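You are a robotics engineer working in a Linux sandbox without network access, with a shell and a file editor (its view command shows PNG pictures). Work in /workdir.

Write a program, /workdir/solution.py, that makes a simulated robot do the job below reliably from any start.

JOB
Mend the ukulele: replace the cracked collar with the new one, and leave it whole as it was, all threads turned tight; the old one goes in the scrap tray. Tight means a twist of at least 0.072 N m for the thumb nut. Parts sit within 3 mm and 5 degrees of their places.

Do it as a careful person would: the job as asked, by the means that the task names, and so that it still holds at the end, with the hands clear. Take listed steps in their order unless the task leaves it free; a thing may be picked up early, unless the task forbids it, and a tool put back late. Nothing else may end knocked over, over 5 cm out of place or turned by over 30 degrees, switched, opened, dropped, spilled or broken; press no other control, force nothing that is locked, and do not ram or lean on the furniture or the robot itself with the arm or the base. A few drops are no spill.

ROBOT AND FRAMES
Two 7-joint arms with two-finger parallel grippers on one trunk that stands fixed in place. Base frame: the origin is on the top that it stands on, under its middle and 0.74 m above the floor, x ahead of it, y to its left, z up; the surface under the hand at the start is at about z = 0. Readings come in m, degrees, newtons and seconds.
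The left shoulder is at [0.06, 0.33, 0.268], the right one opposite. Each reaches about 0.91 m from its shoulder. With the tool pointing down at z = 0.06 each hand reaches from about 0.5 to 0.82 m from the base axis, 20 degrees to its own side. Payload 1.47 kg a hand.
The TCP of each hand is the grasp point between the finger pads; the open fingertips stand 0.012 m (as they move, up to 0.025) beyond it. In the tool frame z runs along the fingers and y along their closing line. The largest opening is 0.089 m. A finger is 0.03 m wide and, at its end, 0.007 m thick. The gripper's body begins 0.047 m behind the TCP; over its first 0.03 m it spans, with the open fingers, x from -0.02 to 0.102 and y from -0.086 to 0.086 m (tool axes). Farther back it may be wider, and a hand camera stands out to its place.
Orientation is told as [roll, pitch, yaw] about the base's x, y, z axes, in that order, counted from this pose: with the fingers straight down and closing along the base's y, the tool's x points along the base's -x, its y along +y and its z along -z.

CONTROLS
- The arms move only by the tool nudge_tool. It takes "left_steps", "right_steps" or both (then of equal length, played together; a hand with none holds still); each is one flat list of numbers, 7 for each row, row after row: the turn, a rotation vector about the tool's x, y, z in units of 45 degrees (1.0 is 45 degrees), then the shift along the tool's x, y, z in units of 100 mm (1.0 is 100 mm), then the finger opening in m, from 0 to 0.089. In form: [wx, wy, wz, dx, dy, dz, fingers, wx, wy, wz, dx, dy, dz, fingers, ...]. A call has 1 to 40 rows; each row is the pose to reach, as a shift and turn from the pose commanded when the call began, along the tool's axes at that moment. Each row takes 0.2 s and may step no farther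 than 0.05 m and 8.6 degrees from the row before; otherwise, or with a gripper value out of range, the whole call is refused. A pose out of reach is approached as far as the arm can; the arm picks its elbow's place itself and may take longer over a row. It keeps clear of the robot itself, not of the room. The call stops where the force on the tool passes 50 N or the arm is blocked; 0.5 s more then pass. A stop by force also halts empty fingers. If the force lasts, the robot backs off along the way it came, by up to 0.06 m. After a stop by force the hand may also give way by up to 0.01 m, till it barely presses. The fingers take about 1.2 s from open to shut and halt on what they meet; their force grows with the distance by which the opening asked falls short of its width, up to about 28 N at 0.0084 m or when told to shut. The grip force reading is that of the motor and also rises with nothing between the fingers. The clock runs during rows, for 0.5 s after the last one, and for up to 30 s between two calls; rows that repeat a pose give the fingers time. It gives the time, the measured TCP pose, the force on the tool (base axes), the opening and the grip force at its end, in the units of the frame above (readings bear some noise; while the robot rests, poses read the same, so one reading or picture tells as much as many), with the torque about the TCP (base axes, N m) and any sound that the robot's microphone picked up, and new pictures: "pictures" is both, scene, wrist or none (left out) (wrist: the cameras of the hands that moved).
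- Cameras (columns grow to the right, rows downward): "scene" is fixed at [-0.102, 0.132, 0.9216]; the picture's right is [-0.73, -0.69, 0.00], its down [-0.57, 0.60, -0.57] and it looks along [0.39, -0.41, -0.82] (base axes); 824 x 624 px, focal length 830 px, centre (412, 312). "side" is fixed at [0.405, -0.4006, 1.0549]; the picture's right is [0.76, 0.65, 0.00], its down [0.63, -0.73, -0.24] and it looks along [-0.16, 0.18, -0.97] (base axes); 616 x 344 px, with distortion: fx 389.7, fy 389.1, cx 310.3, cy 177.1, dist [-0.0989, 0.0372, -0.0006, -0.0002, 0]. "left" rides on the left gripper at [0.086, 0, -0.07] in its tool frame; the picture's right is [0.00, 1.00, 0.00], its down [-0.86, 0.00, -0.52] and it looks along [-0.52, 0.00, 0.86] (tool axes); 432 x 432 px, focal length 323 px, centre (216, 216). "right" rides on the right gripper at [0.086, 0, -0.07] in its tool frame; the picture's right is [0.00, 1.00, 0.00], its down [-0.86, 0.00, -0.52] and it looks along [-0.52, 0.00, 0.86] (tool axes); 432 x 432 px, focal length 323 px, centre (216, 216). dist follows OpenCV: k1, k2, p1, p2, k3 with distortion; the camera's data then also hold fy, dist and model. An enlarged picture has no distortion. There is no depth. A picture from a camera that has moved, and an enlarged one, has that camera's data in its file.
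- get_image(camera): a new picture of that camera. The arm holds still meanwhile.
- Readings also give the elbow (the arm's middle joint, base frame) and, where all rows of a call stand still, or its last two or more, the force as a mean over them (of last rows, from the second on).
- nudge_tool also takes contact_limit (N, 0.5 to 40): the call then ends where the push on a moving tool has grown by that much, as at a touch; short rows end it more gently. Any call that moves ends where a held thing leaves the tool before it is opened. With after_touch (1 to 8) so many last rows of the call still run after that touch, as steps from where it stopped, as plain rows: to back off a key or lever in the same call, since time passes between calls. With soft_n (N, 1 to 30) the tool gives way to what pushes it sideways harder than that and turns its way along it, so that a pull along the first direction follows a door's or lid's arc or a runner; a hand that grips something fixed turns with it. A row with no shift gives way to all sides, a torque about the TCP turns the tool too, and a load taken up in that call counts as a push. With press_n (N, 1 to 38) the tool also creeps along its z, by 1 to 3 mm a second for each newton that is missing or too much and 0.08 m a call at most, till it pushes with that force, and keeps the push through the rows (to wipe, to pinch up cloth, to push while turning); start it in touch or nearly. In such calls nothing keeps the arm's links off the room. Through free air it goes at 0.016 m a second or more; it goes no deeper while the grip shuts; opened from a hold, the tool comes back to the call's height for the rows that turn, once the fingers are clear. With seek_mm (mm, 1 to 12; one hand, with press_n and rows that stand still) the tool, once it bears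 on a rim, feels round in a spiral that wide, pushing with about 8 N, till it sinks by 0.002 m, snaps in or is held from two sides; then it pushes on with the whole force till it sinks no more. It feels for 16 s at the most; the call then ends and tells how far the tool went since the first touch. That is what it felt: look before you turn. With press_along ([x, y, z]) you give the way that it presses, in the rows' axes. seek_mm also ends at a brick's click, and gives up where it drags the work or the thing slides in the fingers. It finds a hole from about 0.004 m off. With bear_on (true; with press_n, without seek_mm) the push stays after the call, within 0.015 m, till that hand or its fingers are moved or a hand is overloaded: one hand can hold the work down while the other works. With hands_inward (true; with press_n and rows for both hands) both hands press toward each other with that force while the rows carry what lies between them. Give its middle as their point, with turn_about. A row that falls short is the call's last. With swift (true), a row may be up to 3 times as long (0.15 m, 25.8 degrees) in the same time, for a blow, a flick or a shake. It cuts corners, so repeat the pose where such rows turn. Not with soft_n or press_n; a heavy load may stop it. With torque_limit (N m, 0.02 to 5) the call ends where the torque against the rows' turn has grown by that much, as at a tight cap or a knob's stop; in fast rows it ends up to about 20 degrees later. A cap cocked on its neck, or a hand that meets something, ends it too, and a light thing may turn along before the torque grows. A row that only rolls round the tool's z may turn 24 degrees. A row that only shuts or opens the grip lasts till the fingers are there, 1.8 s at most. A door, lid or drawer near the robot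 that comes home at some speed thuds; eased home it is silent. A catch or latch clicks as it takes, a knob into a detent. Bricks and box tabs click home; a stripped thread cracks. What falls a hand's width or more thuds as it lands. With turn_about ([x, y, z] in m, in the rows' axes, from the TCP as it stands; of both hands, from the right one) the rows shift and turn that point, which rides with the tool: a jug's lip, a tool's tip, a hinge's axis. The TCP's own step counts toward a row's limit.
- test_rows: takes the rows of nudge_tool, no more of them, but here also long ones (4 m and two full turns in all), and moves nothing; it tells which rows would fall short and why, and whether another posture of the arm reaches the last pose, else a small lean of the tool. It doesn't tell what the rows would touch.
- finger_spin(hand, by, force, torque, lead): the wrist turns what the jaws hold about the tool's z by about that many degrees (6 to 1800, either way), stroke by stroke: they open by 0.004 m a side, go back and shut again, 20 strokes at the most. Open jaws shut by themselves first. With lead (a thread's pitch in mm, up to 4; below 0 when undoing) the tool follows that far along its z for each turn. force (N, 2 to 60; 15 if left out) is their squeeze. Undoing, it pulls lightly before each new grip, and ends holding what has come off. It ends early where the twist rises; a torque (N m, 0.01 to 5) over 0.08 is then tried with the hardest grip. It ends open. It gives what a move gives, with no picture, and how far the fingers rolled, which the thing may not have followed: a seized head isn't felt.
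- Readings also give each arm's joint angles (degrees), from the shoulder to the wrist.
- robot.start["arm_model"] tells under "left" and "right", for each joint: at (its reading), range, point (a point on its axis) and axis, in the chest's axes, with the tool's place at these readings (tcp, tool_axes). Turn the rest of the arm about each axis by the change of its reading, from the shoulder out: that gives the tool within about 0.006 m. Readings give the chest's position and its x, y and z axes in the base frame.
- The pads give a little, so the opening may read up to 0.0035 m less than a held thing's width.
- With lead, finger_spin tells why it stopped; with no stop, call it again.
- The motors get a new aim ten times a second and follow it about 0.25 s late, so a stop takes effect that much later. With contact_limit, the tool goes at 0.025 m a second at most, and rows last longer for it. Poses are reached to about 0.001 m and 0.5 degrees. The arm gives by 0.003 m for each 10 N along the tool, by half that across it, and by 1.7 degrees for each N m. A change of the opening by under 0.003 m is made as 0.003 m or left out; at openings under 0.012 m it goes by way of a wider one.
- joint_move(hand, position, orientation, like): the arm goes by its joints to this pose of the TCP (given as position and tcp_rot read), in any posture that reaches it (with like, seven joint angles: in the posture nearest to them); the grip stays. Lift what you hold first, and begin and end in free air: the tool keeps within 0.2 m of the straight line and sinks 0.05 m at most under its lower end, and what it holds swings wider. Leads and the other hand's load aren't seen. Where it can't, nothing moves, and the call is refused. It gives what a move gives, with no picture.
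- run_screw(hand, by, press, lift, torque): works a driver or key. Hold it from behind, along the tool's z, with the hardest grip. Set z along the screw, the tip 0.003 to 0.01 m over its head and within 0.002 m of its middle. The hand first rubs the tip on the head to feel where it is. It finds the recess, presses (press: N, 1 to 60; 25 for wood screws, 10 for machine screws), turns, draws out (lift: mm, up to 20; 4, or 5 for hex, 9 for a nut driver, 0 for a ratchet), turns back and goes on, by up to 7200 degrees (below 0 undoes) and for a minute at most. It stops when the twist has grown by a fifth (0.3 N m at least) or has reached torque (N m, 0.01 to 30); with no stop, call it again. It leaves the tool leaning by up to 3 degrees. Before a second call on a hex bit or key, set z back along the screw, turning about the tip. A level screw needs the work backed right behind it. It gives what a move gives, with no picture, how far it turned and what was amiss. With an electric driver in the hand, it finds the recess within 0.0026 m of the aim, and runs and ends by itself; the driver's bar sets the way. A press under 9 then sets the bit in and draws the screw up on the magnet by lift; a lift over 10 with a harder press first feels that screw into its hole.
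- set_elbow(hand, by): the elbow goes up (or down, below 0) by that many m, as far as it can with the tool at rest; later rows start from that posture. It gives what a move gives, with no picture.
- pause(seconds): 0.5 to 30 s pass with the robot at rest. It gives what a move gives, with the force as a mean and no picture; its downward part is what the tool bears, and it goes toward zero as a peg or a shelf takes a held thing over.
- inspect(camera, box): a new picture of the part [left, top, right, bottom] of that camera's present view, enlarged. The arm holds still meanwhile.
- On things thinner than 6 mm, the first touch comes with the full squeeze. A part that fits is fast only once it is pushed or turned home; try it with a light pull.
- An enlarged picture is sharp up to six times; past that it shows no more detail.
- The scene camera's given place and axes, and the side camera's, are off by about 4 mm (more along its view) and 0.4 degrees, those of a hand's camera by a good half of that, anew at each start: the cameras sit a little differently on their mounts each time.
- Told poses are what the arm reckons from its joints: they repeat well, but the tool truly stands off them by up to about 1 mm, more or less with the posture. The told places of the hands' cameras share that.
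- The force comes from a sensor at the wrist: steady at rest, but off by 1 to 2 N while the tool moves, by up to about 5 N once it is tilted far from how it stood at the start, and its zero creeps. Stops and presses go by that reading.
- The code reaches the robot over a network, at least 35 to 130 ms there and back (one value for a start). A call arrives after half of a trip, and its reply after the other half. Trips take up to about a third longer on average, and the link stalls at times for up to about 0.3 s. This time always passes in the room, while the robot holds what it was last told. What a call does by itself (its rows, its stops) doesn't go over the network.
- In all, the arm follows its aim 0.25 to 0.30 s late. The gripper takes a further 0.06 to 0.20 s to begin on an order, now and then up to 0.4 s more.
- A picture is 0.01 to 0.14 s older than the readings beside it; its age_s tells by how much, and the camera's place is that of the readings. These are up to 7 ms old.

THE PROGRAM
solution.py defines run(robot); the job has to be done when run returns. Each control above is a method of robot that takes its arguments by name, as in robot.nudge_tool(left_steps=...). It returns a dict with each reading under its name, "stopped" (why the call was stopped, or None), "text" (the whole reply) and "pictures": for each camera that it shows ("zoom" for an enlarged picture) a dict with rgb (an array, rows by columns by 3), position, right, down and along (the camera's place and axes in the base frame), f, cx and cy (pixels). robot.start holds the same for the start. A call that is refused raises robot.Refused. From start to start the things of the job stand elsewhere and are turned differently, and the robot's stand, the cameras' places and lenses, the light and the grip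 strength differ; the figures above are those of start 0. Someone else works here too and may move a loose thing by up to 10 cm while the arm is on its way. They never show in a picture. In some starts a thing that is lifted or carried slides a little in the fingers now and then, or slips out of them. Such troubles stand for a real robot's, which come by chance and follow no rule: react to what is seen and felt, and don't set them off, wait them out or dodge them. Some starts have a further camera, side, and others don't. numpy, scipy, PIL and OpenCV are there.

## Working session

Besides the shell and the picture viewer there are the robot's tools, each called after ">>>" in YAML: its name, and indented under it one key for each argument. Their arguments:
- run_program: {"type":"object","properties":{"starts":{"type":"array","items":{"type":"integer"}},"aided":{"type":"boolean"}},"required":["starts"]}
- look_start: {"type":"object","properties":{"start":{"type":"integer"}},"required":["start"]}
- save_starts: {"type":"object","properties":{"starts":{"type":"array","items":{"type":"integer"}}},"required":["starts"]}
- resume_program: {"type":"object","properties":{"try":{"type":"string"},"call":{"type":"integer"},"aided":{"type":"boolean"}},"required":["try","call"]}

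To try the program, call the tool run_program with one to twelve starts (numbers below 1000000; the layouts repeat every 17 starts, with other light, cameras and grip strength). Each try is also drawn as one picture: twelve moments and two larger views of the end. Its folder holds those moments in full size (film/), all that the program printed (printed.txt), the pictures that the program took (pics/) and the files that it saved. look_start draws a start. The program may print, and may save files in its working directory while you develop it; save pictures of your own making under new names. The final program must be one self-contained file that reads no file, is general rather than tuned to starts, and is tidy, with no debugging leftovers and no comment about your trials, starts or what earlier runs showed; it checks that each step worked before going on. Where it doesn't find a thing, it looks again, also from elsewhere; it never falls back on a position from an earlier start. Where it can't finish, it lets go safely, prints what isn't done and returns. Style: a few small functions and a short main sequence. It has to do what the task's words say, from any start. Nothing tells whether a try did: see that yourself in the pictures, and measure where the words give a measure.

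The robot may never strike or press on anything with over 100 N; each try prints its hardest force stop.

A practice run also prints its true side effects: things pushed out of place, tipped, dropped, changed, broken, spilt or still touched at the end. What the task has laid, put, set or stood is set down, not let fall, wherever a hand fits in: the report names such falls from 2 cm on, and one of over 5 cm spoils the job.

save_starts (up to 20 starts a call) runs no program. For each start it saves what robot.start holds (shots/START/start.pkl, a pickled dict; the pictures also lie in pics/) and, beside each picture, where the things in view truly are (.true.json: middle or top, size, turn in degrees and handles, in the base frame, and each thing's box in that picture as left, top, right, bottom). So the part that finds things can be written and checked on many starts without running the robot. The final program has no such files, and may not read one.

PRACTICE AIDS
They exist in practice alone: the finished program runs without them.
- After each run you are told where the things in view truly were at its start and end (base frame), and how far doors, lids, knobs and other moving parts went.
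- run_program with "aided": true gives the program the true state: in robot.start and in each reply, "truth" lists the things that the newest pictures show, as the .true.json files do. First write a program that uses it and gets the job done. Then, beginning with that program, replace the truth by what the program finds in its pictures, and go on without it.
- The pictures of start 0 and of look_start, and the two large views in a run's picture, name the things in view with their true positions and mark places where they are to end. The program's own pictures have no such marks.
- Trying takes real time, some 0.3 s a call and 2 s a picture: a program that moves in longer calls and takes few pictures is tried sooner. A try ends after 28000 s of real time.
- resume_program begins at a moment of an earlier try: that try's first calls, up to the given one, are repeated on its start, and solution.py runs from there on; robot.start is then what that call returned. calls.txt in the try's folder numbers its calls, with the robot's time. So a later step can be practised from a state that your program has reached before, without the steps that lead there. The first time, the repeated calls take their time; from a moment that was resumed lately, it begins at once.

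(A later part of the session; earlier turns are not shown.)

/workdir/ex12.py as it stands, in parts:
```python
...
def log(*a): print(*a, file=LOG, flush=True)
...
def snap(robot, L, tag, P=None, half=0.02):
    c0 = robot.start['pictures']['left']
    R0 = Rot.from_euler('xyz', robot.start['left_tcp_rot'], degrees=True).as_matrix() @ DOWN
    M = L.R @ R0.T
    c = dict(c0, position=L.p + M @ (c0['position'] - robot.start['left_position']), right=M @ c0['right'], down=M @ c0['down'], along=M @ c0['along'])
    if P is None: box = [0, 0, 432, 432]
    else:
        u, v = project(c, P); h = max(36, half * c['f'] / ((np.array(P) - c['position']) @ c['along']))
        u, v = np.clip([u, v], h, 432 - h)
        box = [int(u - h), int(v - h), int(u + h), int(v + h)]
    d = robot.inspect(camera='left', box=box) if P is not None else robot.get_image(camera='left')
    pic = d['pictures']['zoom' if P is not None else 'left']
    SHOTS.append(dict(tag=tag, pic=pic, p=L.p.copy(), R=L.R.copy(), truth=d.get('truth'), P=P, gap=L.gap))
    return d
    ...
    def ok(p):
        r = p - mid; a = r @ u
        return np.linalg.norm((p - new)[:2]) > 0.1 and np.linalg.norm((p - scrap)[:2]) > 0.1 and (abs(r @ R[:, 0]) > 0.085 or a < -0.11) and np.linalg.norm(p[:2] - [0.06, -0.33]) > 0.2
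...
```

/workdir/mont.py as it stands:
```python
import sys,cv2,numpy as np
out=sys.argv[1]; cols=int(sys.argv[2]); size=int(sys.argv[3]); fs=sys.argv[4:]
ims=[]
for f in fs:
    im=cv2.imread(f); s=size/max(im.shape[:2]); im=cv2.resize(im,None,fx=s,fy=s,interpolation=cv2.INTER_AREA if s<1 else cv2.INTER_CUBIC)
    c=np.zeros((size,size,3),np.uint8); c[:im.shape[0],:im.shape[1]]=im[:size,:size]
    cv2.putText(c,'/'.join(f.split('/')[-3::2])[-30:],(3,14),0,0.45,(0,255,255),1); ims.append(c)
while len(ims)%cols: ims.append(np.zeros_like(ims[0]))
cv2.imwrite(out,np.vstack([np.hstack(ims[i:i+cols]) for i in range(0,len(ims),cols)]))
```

```bash
cd /workdir; grep hand runs/016_start3/log.txt | sed 's/array//; s/None//; s/  */ /g' | tail -13; tail -12 runs/016_start2/calls.txt | tr '\n' ';'; python3 mont.py view/m.png 2 700 $(ls runs/016_start2/film/*.png | tail -2) $(ls runs/016_start0/pics/*left.png | tail -2)
```

```text
laid [ 0.4431 -0.034 0.0314] stopped in row 11 (left hand): the force
 hand gripped collar (([-0.4, -0.5, 22.7]), 281, 0) 0.0172 27.7 
 hand lifted collar (([ 0.2, -0. , 22.1]), 280, 0) 0.0172 28.1 
 hand carried collar (([ 0.4, -0.4, 23. ]), 281, 0) 0.0172 27.4 
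 hand seated collar (([ 0.2, -0.4, 22.7]), 281, 0) 0.0172 28.2 stopped in row 24 (left hand): the force on the tool changed by as much as was asked; the commanded pose now lies on the row's line, as far along as the tool got
 hand gripped peg button (([ 0.5, -0. , 18. ]), 270, 0) 0.0124 28.2 
 hand lifted peg button (([ 1. , -0.8, 18. ]), 270, 0) 0.0124 28.2 
 hand carried peg button (([ 0.8, -0.3, 21.4]), 270, 0) 0.0124 27.5 
 hand seated peg button (([ 0.3, 0.1, 20.7]), 270, 0) 0.0124 28.3 stopped in row 17 (left hand): the force on the tool changed by as much as was asked; the commanded pose now lies on the row's line, as far along as the tool got
 hand gripped thumb nut (([ 0.3, -0.4, 22.4]), 66, 0) 0.0128 27.9 
 hand lifted thumb nut (([ 0.9, -0.7, 21.9]), 66, 0) 0.0128 27.5 
 hand carried thumb nut (([ 0.3, -0.3, 23.4]), 66, 0) 0.0128 28.3 
 hand seated thumb nut (([ 0.4, -0.3, 22.6]), 66, 0) 0.0128 28.0 stopped in row 8 (left hand): the force on the tool changed by as much as was asked; the commanded pose now lies on the row's line, as far along as the tool got
70 253.2 s nudge_tool;71 253.3 s get_image;72 254.1 s nudge_tool;73 255.1 s pause;74 255.1 s inspect;75 255.2 s get_image;76 256.0 s nudge_tool;77 258.2 s nudge_tool;78 258.2 s inspect;79 258.2 s get_image;80 260.5 s nudge_tool;81 260.6 s get_image;
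```

View /workdir/view/m.png

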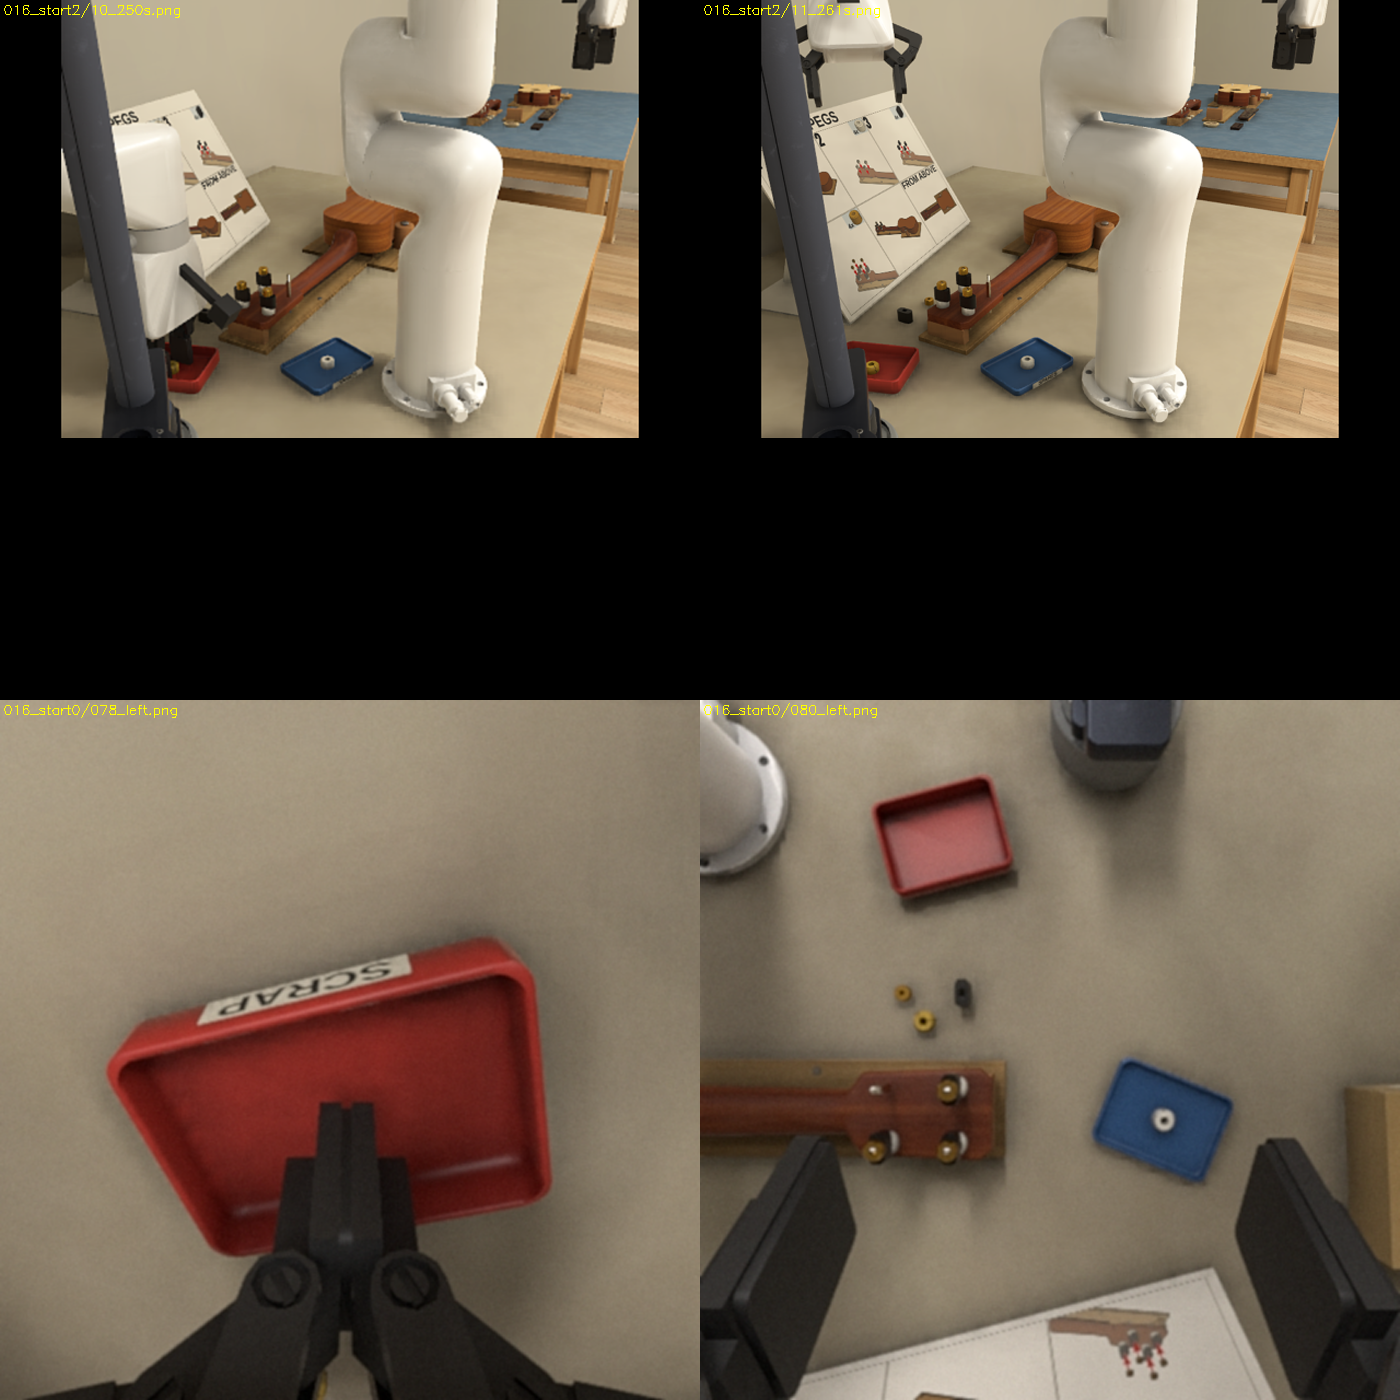

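```bash
cd /workdir; cat > show.py <<'E'
import sys,pickle,cv2,numpy as np
def sheet(items,out,cols,size):
    ims=[]
    for lab,rgb in items:
        im=cv2.resize(np.ascontiguousarray(rgb[...,::-1]),(size,size),interpolation=cv2.INTER_AREA); cv2.putText(im,lab,(2,12),0,0.42,(0,255,255),1); ims.append(im)
    while len(ims)%cols: ims.append(np.zeros_like(ims[0]))
    cv2.imwrite(out,np.vstack([np.hstack(ims[i:i+cols]) for i in range(0,len(ims),cols)]))
if __name__=='__main__':
    tags=sys.argv[1].split(','); items=[]
    for r in sys.argv[2:]:
        S=pickle.load(open(r+'/shots.pkl','rb'))
        for t in tags:
            m=[s for s in S if s['tag']==t]
            items.append((r[-7:]+' '+t,m[-1]['pic']['rgb'] if m else np.zeros((9,9,3),np.uint8)))
    sheet(items,'view/m.png',len(tags),1800//len(tags))
E
python3 show.py "head0,head180,nut0,near collar,near peg button,near thumb nut,carried peg button" runs/016_start{1,3,5,6,8,12}
```

```text
(no output)
```

View /workdir/view/m.png

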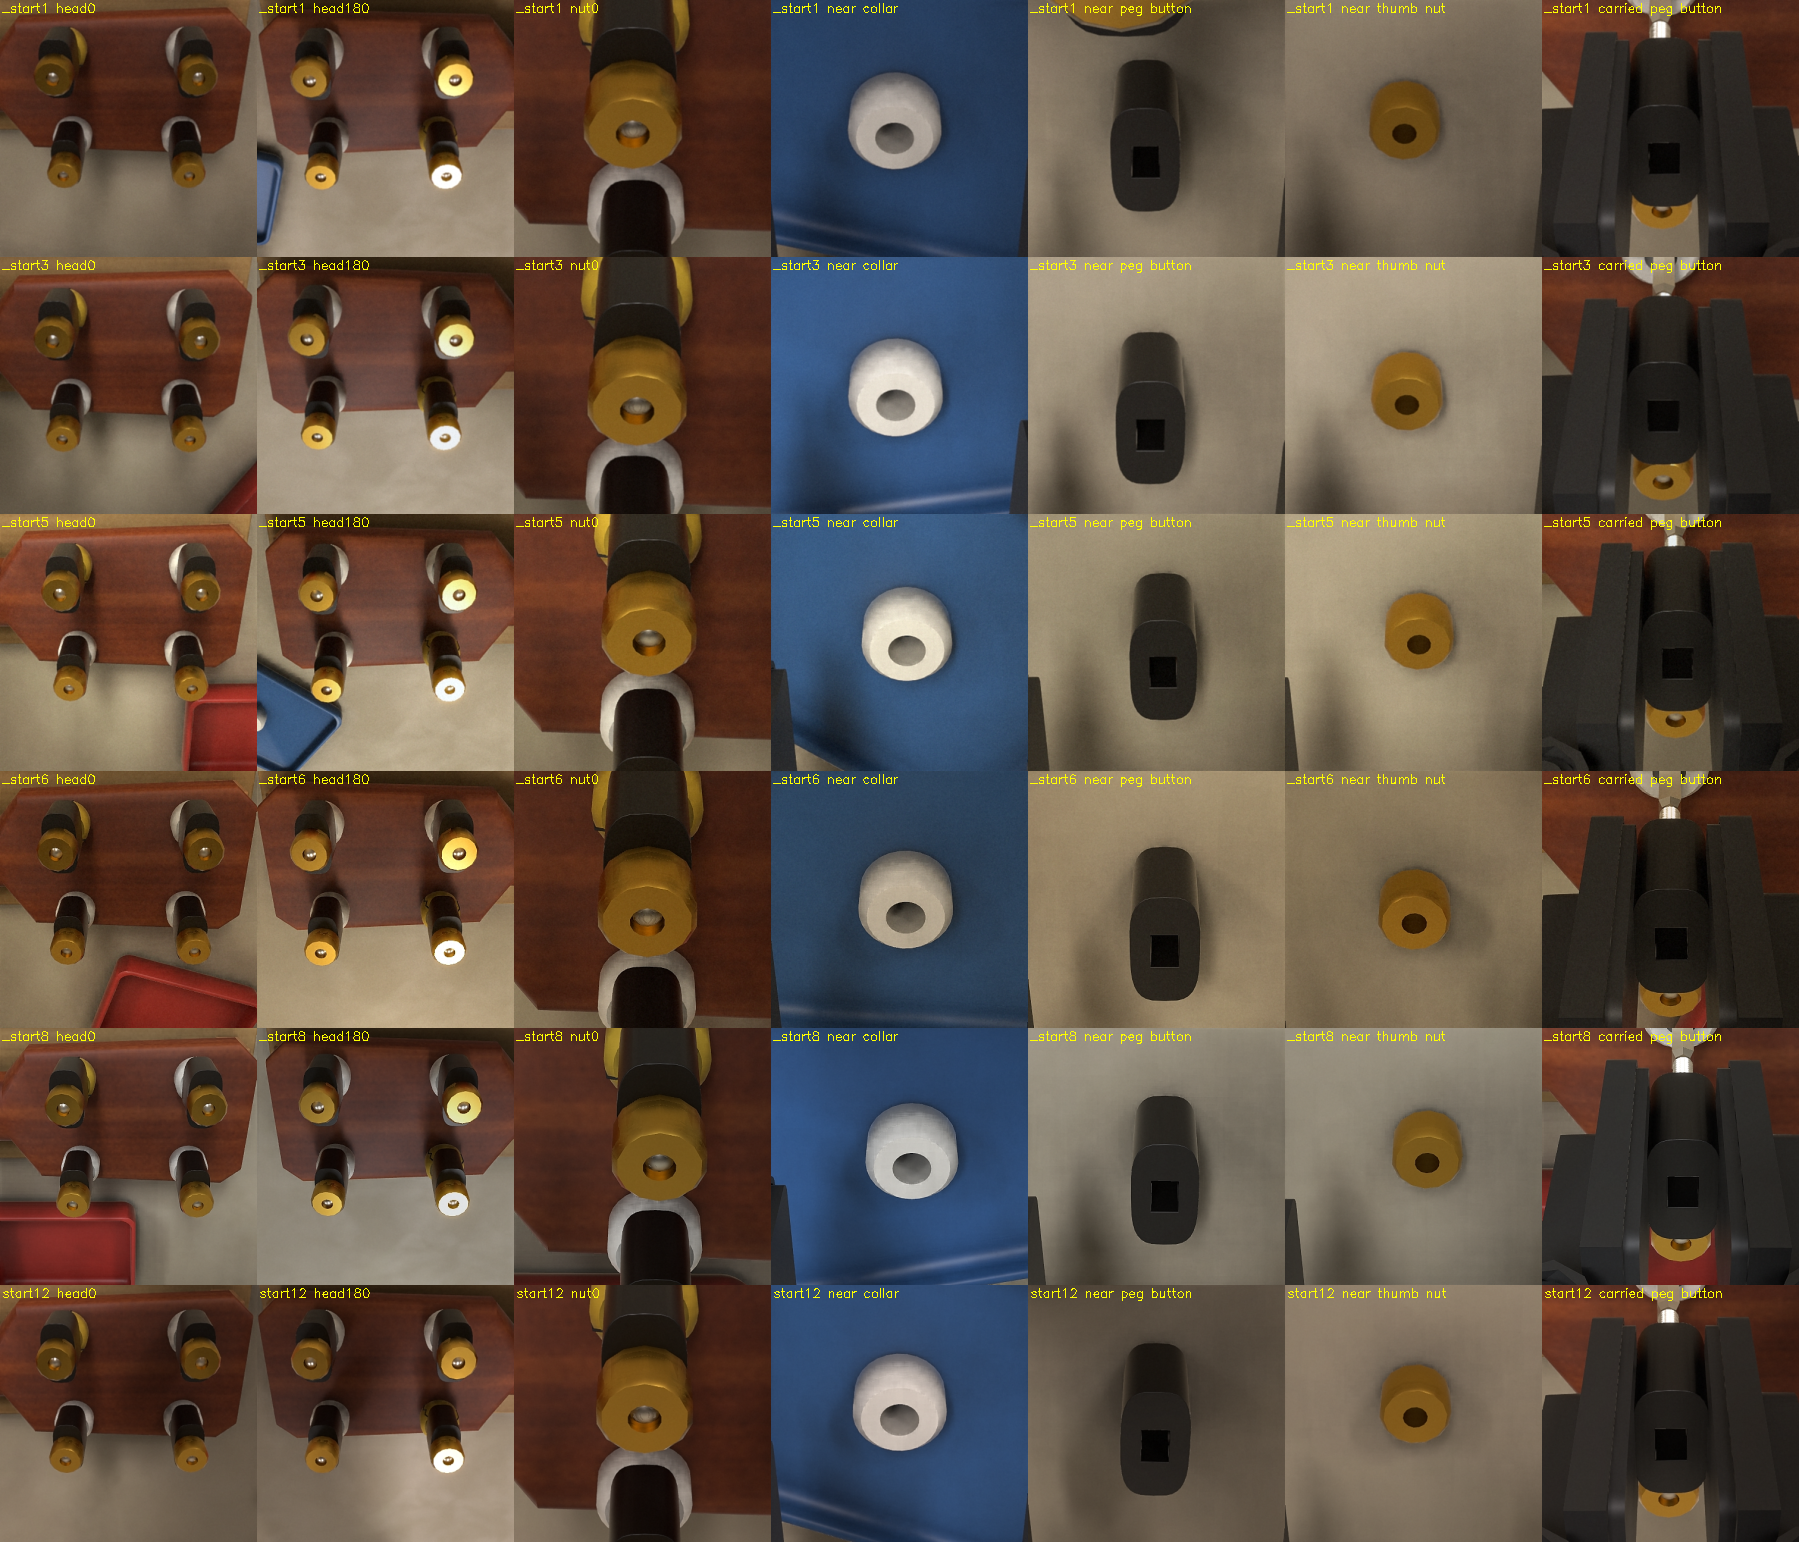

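```bash
cd /workdir; cat > fit0.py <<'E'
import numpy as np, cv2, pickle
from scipy.ndimage import map_coordinates
from scipy.optimize import least_squares
from scipy.spatial.transform import Rotation as Rot
def project(cam, P):
    d = np.asarray(P, float) - cam['position']
    return np.stack([d @ cam['right'], d @ cam['down']], -1) * cam['f'] / (d @ cam['along'])[..., None] + [cam['cx'], cam['cy']]
def ring(a, b, z, n, power=2.0, phase=0.0):
    t = (np.arange(n) + phase) * 2 * np.pi / n
    c, s = np.cos(t), np.sin(t)
    r = (np.abs(c) ** power + np.abs(s) ** power) ** (-1 / power)
    return np.column_stack([a * r * c, b * r * s, np.full(n, z)])
def shape(kind, v):
    if kind == 'button':
        a, b, h, hole, power = v[:5]; c = 0.0
        body = np.vstack([ring(a, b, z, 32, power) for z in (-h / 2, h / 2)]); hl = ring(hole * 2 ** .5, hole * 2 ** .5, h / 2, 4, phase=0.5)
    else:
        a, c, h, hole, cz = v[:5]; n = 12 if kind == 'nut' else 36
        body = np.vstack([ring(r, r, s * z, n) for s in (-1, 1) for r, z in ((a, h / 2 - cz), (a - c, h / 2))]); hl = ring(hole, hole, h / 2, 24)
    return body / 1000, hl / 1000
def samples(body, hole, cam, centre, turn, step=0.0007):
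    px = project(cam, centre + body @ turn.T)
    hull = cv2.convexHull(px.astype(np.float32), returnPoints=False).ravel()
    allp = np.vstack([body, hole]); out = []
    for loop in (hull, len(body) + np.arange(len(hole))):
        nxt = np.roll(loop, -1); L = np.linalg.norm(allp[nxt] - allp[loop], axis=1); cum = np.concatenate([[0], np.cumsum(L)])
        s = np.arange(step / 2, cum[-1], step if loop is hull else step / 2); k = np.searchsorted(cum, s) - 1
        out.append(np.column_stack([loop[k], nxt[k], (s - cum[k]) / L[k]]))
    return np.vstack(out)
def pts(body, hole, S):
    allp = np.vstack([body, hole]); i, j, w = S[:, 0].astype(int), S[:, 1].astype(int), S[:, 2:]
    return allp[i] * (1 - w) + allp[j] * w, allp[j] - allp[i]
def tensor(cam, sigma):
    im = cv2.GaussianBlur(np.log(cam['rgb'].astype(np.float32) + 25), (0, 0), sigma)
    gx, gy = cv2.Sobel(im, -1, 1, 0) * sigma / 8, cv2.Sobel(im, -1, 0, 1) * sigma / 8
    return [(a * b).mean(-1) for a, b in ((gx, gx), (gx, gy), (gy, gy))]
def normals(cam, X, T):
    d = project(cam, X + T * 0.01) - project(cam, X); d /= np.linalg.norm(d, axis=1, keepdims=True)
    return d[:, ::-1] * [1, -1]
def coarse(cam, body, hole, centre, turns, reach):
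    scale = cam['f'] / ((centre - cam['position']) @ cam['along'])
    xx, xy, yy = tensor(cam, max(1, 0.0003 * scale)); norm = xx + yy + 0.012 ** 2
    A, B = (xx - yy) / norm, 2 * xy / norm
    g = np.arange(-reach, reach + 1e-9, 0.0003); sh = np.stack(np.meshgrid(g, g, [0.]), -1).reshape(-1, 3)
    off = project(cam, centre + sh) - project(cam, centre); best = (-1,)
    for turn in turns:
        P, T = pts(body, hole, samples(body, hole, cam, centre, turn)); X = centre + P @ turn.T; n = normals(cam, X, T @ turn.T)
        q = np.clip((project(cam, X)[None] + off[:, None]).astype(int), 0, 431)
        sc = (A[q[..., 1], q[..., 0]] * (n[:, 0] ** 2 - n[:, 1] ** 2) + B[q[..., 1], q[..., 0]] * 2 * n[:, 0] * n[:, 1]).mean(1)
        k = sc.argmax()
        if sc[k] > best[0]: best = (sc[k], centre + sh[k], turn)
    return best
def edges(cam, J, X, n, reach):
    s = np.linspace(-reach, reach, 25); q = project(cam, X)[:, None] + s[None, :, None] * n[:, None] - 0.5
    xx, xy, yy = [map_coordinates(j, [q[..., 1], q[..., 0]], order=1) for j in J]
    m = np.sqrt(np.maximum(0, xx * n[:, :1] ** 2 + 2 * xy * n[:, :1] * n[:, 1:] + yy * n[:, 1:] ** 2))
    k = m.argmax(1); ok = (k > 0) & (k < 24) & (m.max(1) > 0.008); k = np.clip(k, 1, 23); r = np.arange(len(k))
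    a, b, c = m[r, k - 1], m[r, k], m[r, k + 1]
    return project(cam, X) + (s[k] + (s[1] - s[0]) * 0.5 * (a - c) / np.minimum(a - 2 * b + c, -1e-9))[:, None] * n, ok
E
cat > dims.py <<'E'
from fit0 import *
import sys
from show import sheet
D = {'nut': [7.0, 0.9, 9, 2.25, 0.9], 'collar': [9, 1.4, 10, 3.75, 1.4], 'button': [11.5, 6.2, 17, 2.9, 3.2]}
NAME = {'nut': 'thumb nut', 'collar': 'collar', 'button': 'peg button'}
obs = []
runs = [1, 3, 5, 6, 8, 12]
for ri, r in enumerate(runs):
    for s in pickle.load(open(f'runs/016_start{r}/shots.pkl', 'rb')):
        for kind, name in NAME.items():
            if s['tag'] in ('near ' + name, 'gripped ' + name) or (kind == 'nut' and s['tag'] in ('nut0', 'nut90', 'nut180')):
                q = sorted([t for t in s['truth'] if t['name'] == name], key=lambda t: np.linalg.norm(np.array(t['centre']) - s['P']))
                if not q or np.linalg.norm(np.array(q[0]['centre']) - s['P']) > 0.012: continue
                t = q[0]; z = {0.005: 0.0045, 0.009: 0.0085 if kind == 'button' else 0.009, 0.073: 0.0734}.get(t['centre'][2])
                if z is None: continue
                obs.append(dict(ri=ri, kind=kind, s=s, c=np.array([*t['centre'][:2], z]), t=np.array(t['centre']), yaw=t['yaw']))
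for o in obs:
    body, hole = shape(o['kind'], D[o['kind']]); cam = o['s']['pic']
    turns = [Rot.from_euler('z', y, degrees=True).as_matrix() for y in {'nut': range(0, 30, 6), 'collar': [0], 'button': [o['yaw'] + 90]}[o['kind']]]
    sc, c, turn = coarse(cam, body, hole, o['c'], turns, 0.006); o.update(sc=sc, c=c, a=np.arctan2(turn[1, 0], turn[0, 0]), J=tensor(cam, 1.3))
print([(o['kind'][0], round(float(o['sc']), 2)) for o in obs])
kinds = list(D); tz = np.zeros(len(runs))
def unpack(x): return {k: x[5 * i:5 * i + 5] for i, k in enumerate(kinds)}, x[15:15 + len(runs)] / 1000, x[15 + len(runs):].reshape(-1, 3)
x = np.concatenate([*D.values(), tz, *[[o['c'][0] * 1000, o['c'][1] * 1000, o['a'] * 10] for o in obs]]); x0 = x.copy()
def place(o, d, tz, p):
    body, hole = shape(o['kind'], d[o['kind']]); return body, hole, np.array([p[0] / 1000, p[1] / 1000, o['c'][2] + tz[o['ri']]]), Rot.from_euler('z', p[2] / 10).as_matrix()
for it, reach in enumerate((0.7, 0.5, 0.4, 0.3)):
    d, tz, ps = unpack(x)
    for o, p in zip(obs, ps):
        body, hole, c, turn = place(o, d, tz, p); cam = o['s']['pic']; S = samples(body, hole, cam, c, turn); P, T = pts(body, hole, S); X = c + P @ turn.T
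        o['scale'] = cam['f'] / ((c - cam['position']) @ cam['along']) / 1000
        n = normals(cam, X, T @ turn.T); q, ok = edges(cam, o['J'], X, n, reach * o['scale']); o.update(S=S[ok], n=n[ok], q=q[ok], frac=ok.mean())
    def res(x):
        d, tz, ps = unpack(x); out = [(x - x0) * 0.02, (np.array([d['nut'][2] - 9, d['collar'][2] - 10, d['button'][2] - 17])) * 0.3]
        for o, p in zip(obs, ps):
            body, hole, c, turn = place(o, d, tz, p); P, _ = pts(body, hole, o['S'])
            out.append(((project(o['s']['pic'], c + P @ turn.T) - o['q']) * o['n']).sum(1) / o['scale'])
        return np.concatenate(out)
    r = least_squares(res, x, loss='soft_l1', f_scale=0.05, max_nfev=8); x = r.x; d, tz, ps = unpack(x)
    print({k: np.round(v, 2).tolist() for k, v in d.items()}, np.round(tz * 1000, 1), np.median(np.abs(r.fun)).round(3))
items = []
for o, p in zip(obs, ps):
    if o['ri'] in (0, 4):
        body, hole, c, turn = place(o, d, tz, p); cam = o['s']['pic']; P, _ = pts(body, hole, samples(body, hole, cam, c, turn)); im = np.clip(cam['rgb'] * 1.5, 0, 255).astype(np.uint8)
        im = cv2.resize(im, None, fx=2, fy=2)
        for u in project(cam, c + P @ turn.T): cv2.circle(im, (int(u[0] * 2), int(u[1] * 2)), 2, (0, 255, 0), -1)
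        u = (project(cam, c) * 2).astype(int).clip(280, 584); items.append((o['s']['tag'] + ' %.2f' % o['frac'], im[u[1] - 280:u[1] + 280, u[0] - 280:u[0] + 280]))
sheet(items[:10], 'view/m.png', 5, 380)
for o, p in zip(obs, ps):
    if o['ri'] in (0, 4): print(o['ri'], o['s']['tag'], np.round(p[:2] - o['t'][:2] * 1000, 1))
E
time python3 dims.py
```

```text
[('n', 0.89), ('n', 0.82), ('n', 0.79), ('c', 0.98), ('c', 0.78), ('b', 0.8), ('b', 0.21), ('n', 0.95), ('n', 0.91), ('n', 0.89), ('n', 0.83), ('n', 0.82), ('c', 0.98), ('c', 0.79), ('b', 0.83), ('b', 0.78), ('n', 0.95), ('n', 0.89), ('n', 0.87), ('n', 0.81), ('n', 0.78), ('c', 0.95), ('c', 0.77), ('b', 0.76), ('b', 0.67), ('n', 0.94), ('n', 0.86), ('n', 0.89), ('n', 0.82), ('n', 0.82), ('c', 0.98), ('c', 0.79), ('b', 0.78), ('b', 0.68), ('n', 0.96), ('n', 0.9), ('n', 0.9), ('n', 0.79), ('n', 0.79), ('c', 0.98), ('c', 0.75), ('b', 0.81), ('b', 0.78), ('n', 0.95), ('n', 0.88), ('n', 0.89), ('n', 0.83), ('n', 0.83), ('c', 0.98), ('c', 0.74), ('b', 0.81), ('b', 0.23), ('n', 0.96), ('n', 0.91)]
{'nut': [6.76, 0.71, 9.36, 2.24, 0.92], 'collar': [8.83, 1.51, 11.21, 3.65, 1.91], 'button': [11.42, 6.19, 17.43, 2.92, 3.41]} [-0.3  0.2 -0.6  0.4 -0.4 -0. ] 0.109
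{'nut': [6.78, 0.7, 9.39, 2.32, 1.02], 'collar': [8.82, 1.55, 11.39, 3.65, 2.04], 'button': [10.96, 6.14, 18.64, 2.76, 3.45]} [-0.5  1.3 -2.5  1.9 -1.7 -0.1] 0.054
{'nut': [6.82, 0.73, 9.41, 2.33, 1.1], 'collar': [8.85, 1.57, 11.4, 3.66, 2.08], 'button': [10.79, 6.13, 19.17, 2.58, 3.39]} [-0.6  1.3 -3.8  2.1 -1.9 -0.2] 0.044
{'nut': [6.94, 0.75, 9.55, 2.36, 1.14], 'collar': [8.99, 1.58, 11.63, 3.72, 2.13], 'button': [10.84, 6.24, 19.81, 2.57, 3.36]} [-2.5 -0.4 -5.8  0.4 -3.8 -2.1] 0.043
0 nut180 [-1.6  0.9]
0 nut90 [0.1 0.6]
0 nut0 [ 0.3 -1.3]
0 near collar [ 0.1 -1.4]
0 gripped collar [ 0.5 -0.9]
0 near peg button [ 0.2 -0.9]
0 gripped peg button [-0. -5.]
0 near thumb nut [-0.  -1.5]
0 gripped thumb nut [ 0.8 -1. ]
4 nut180 [-1.  -0.9]
4 nut90 [-1.   2.4]
4 nut0 [2.3 2.4]
4 near collar [1.3 2.1]
4 gripped collar [1.9 2.5]
4 near peg button [2.3 2.1]
4 gripped peg button [3.  2.2]
4 near thumb nut [1.6 2.2]
4 gripped thumb nut [2.5 2. ]
real	1m4.330s
user	1m9.802s
sys	0m0.989s
```

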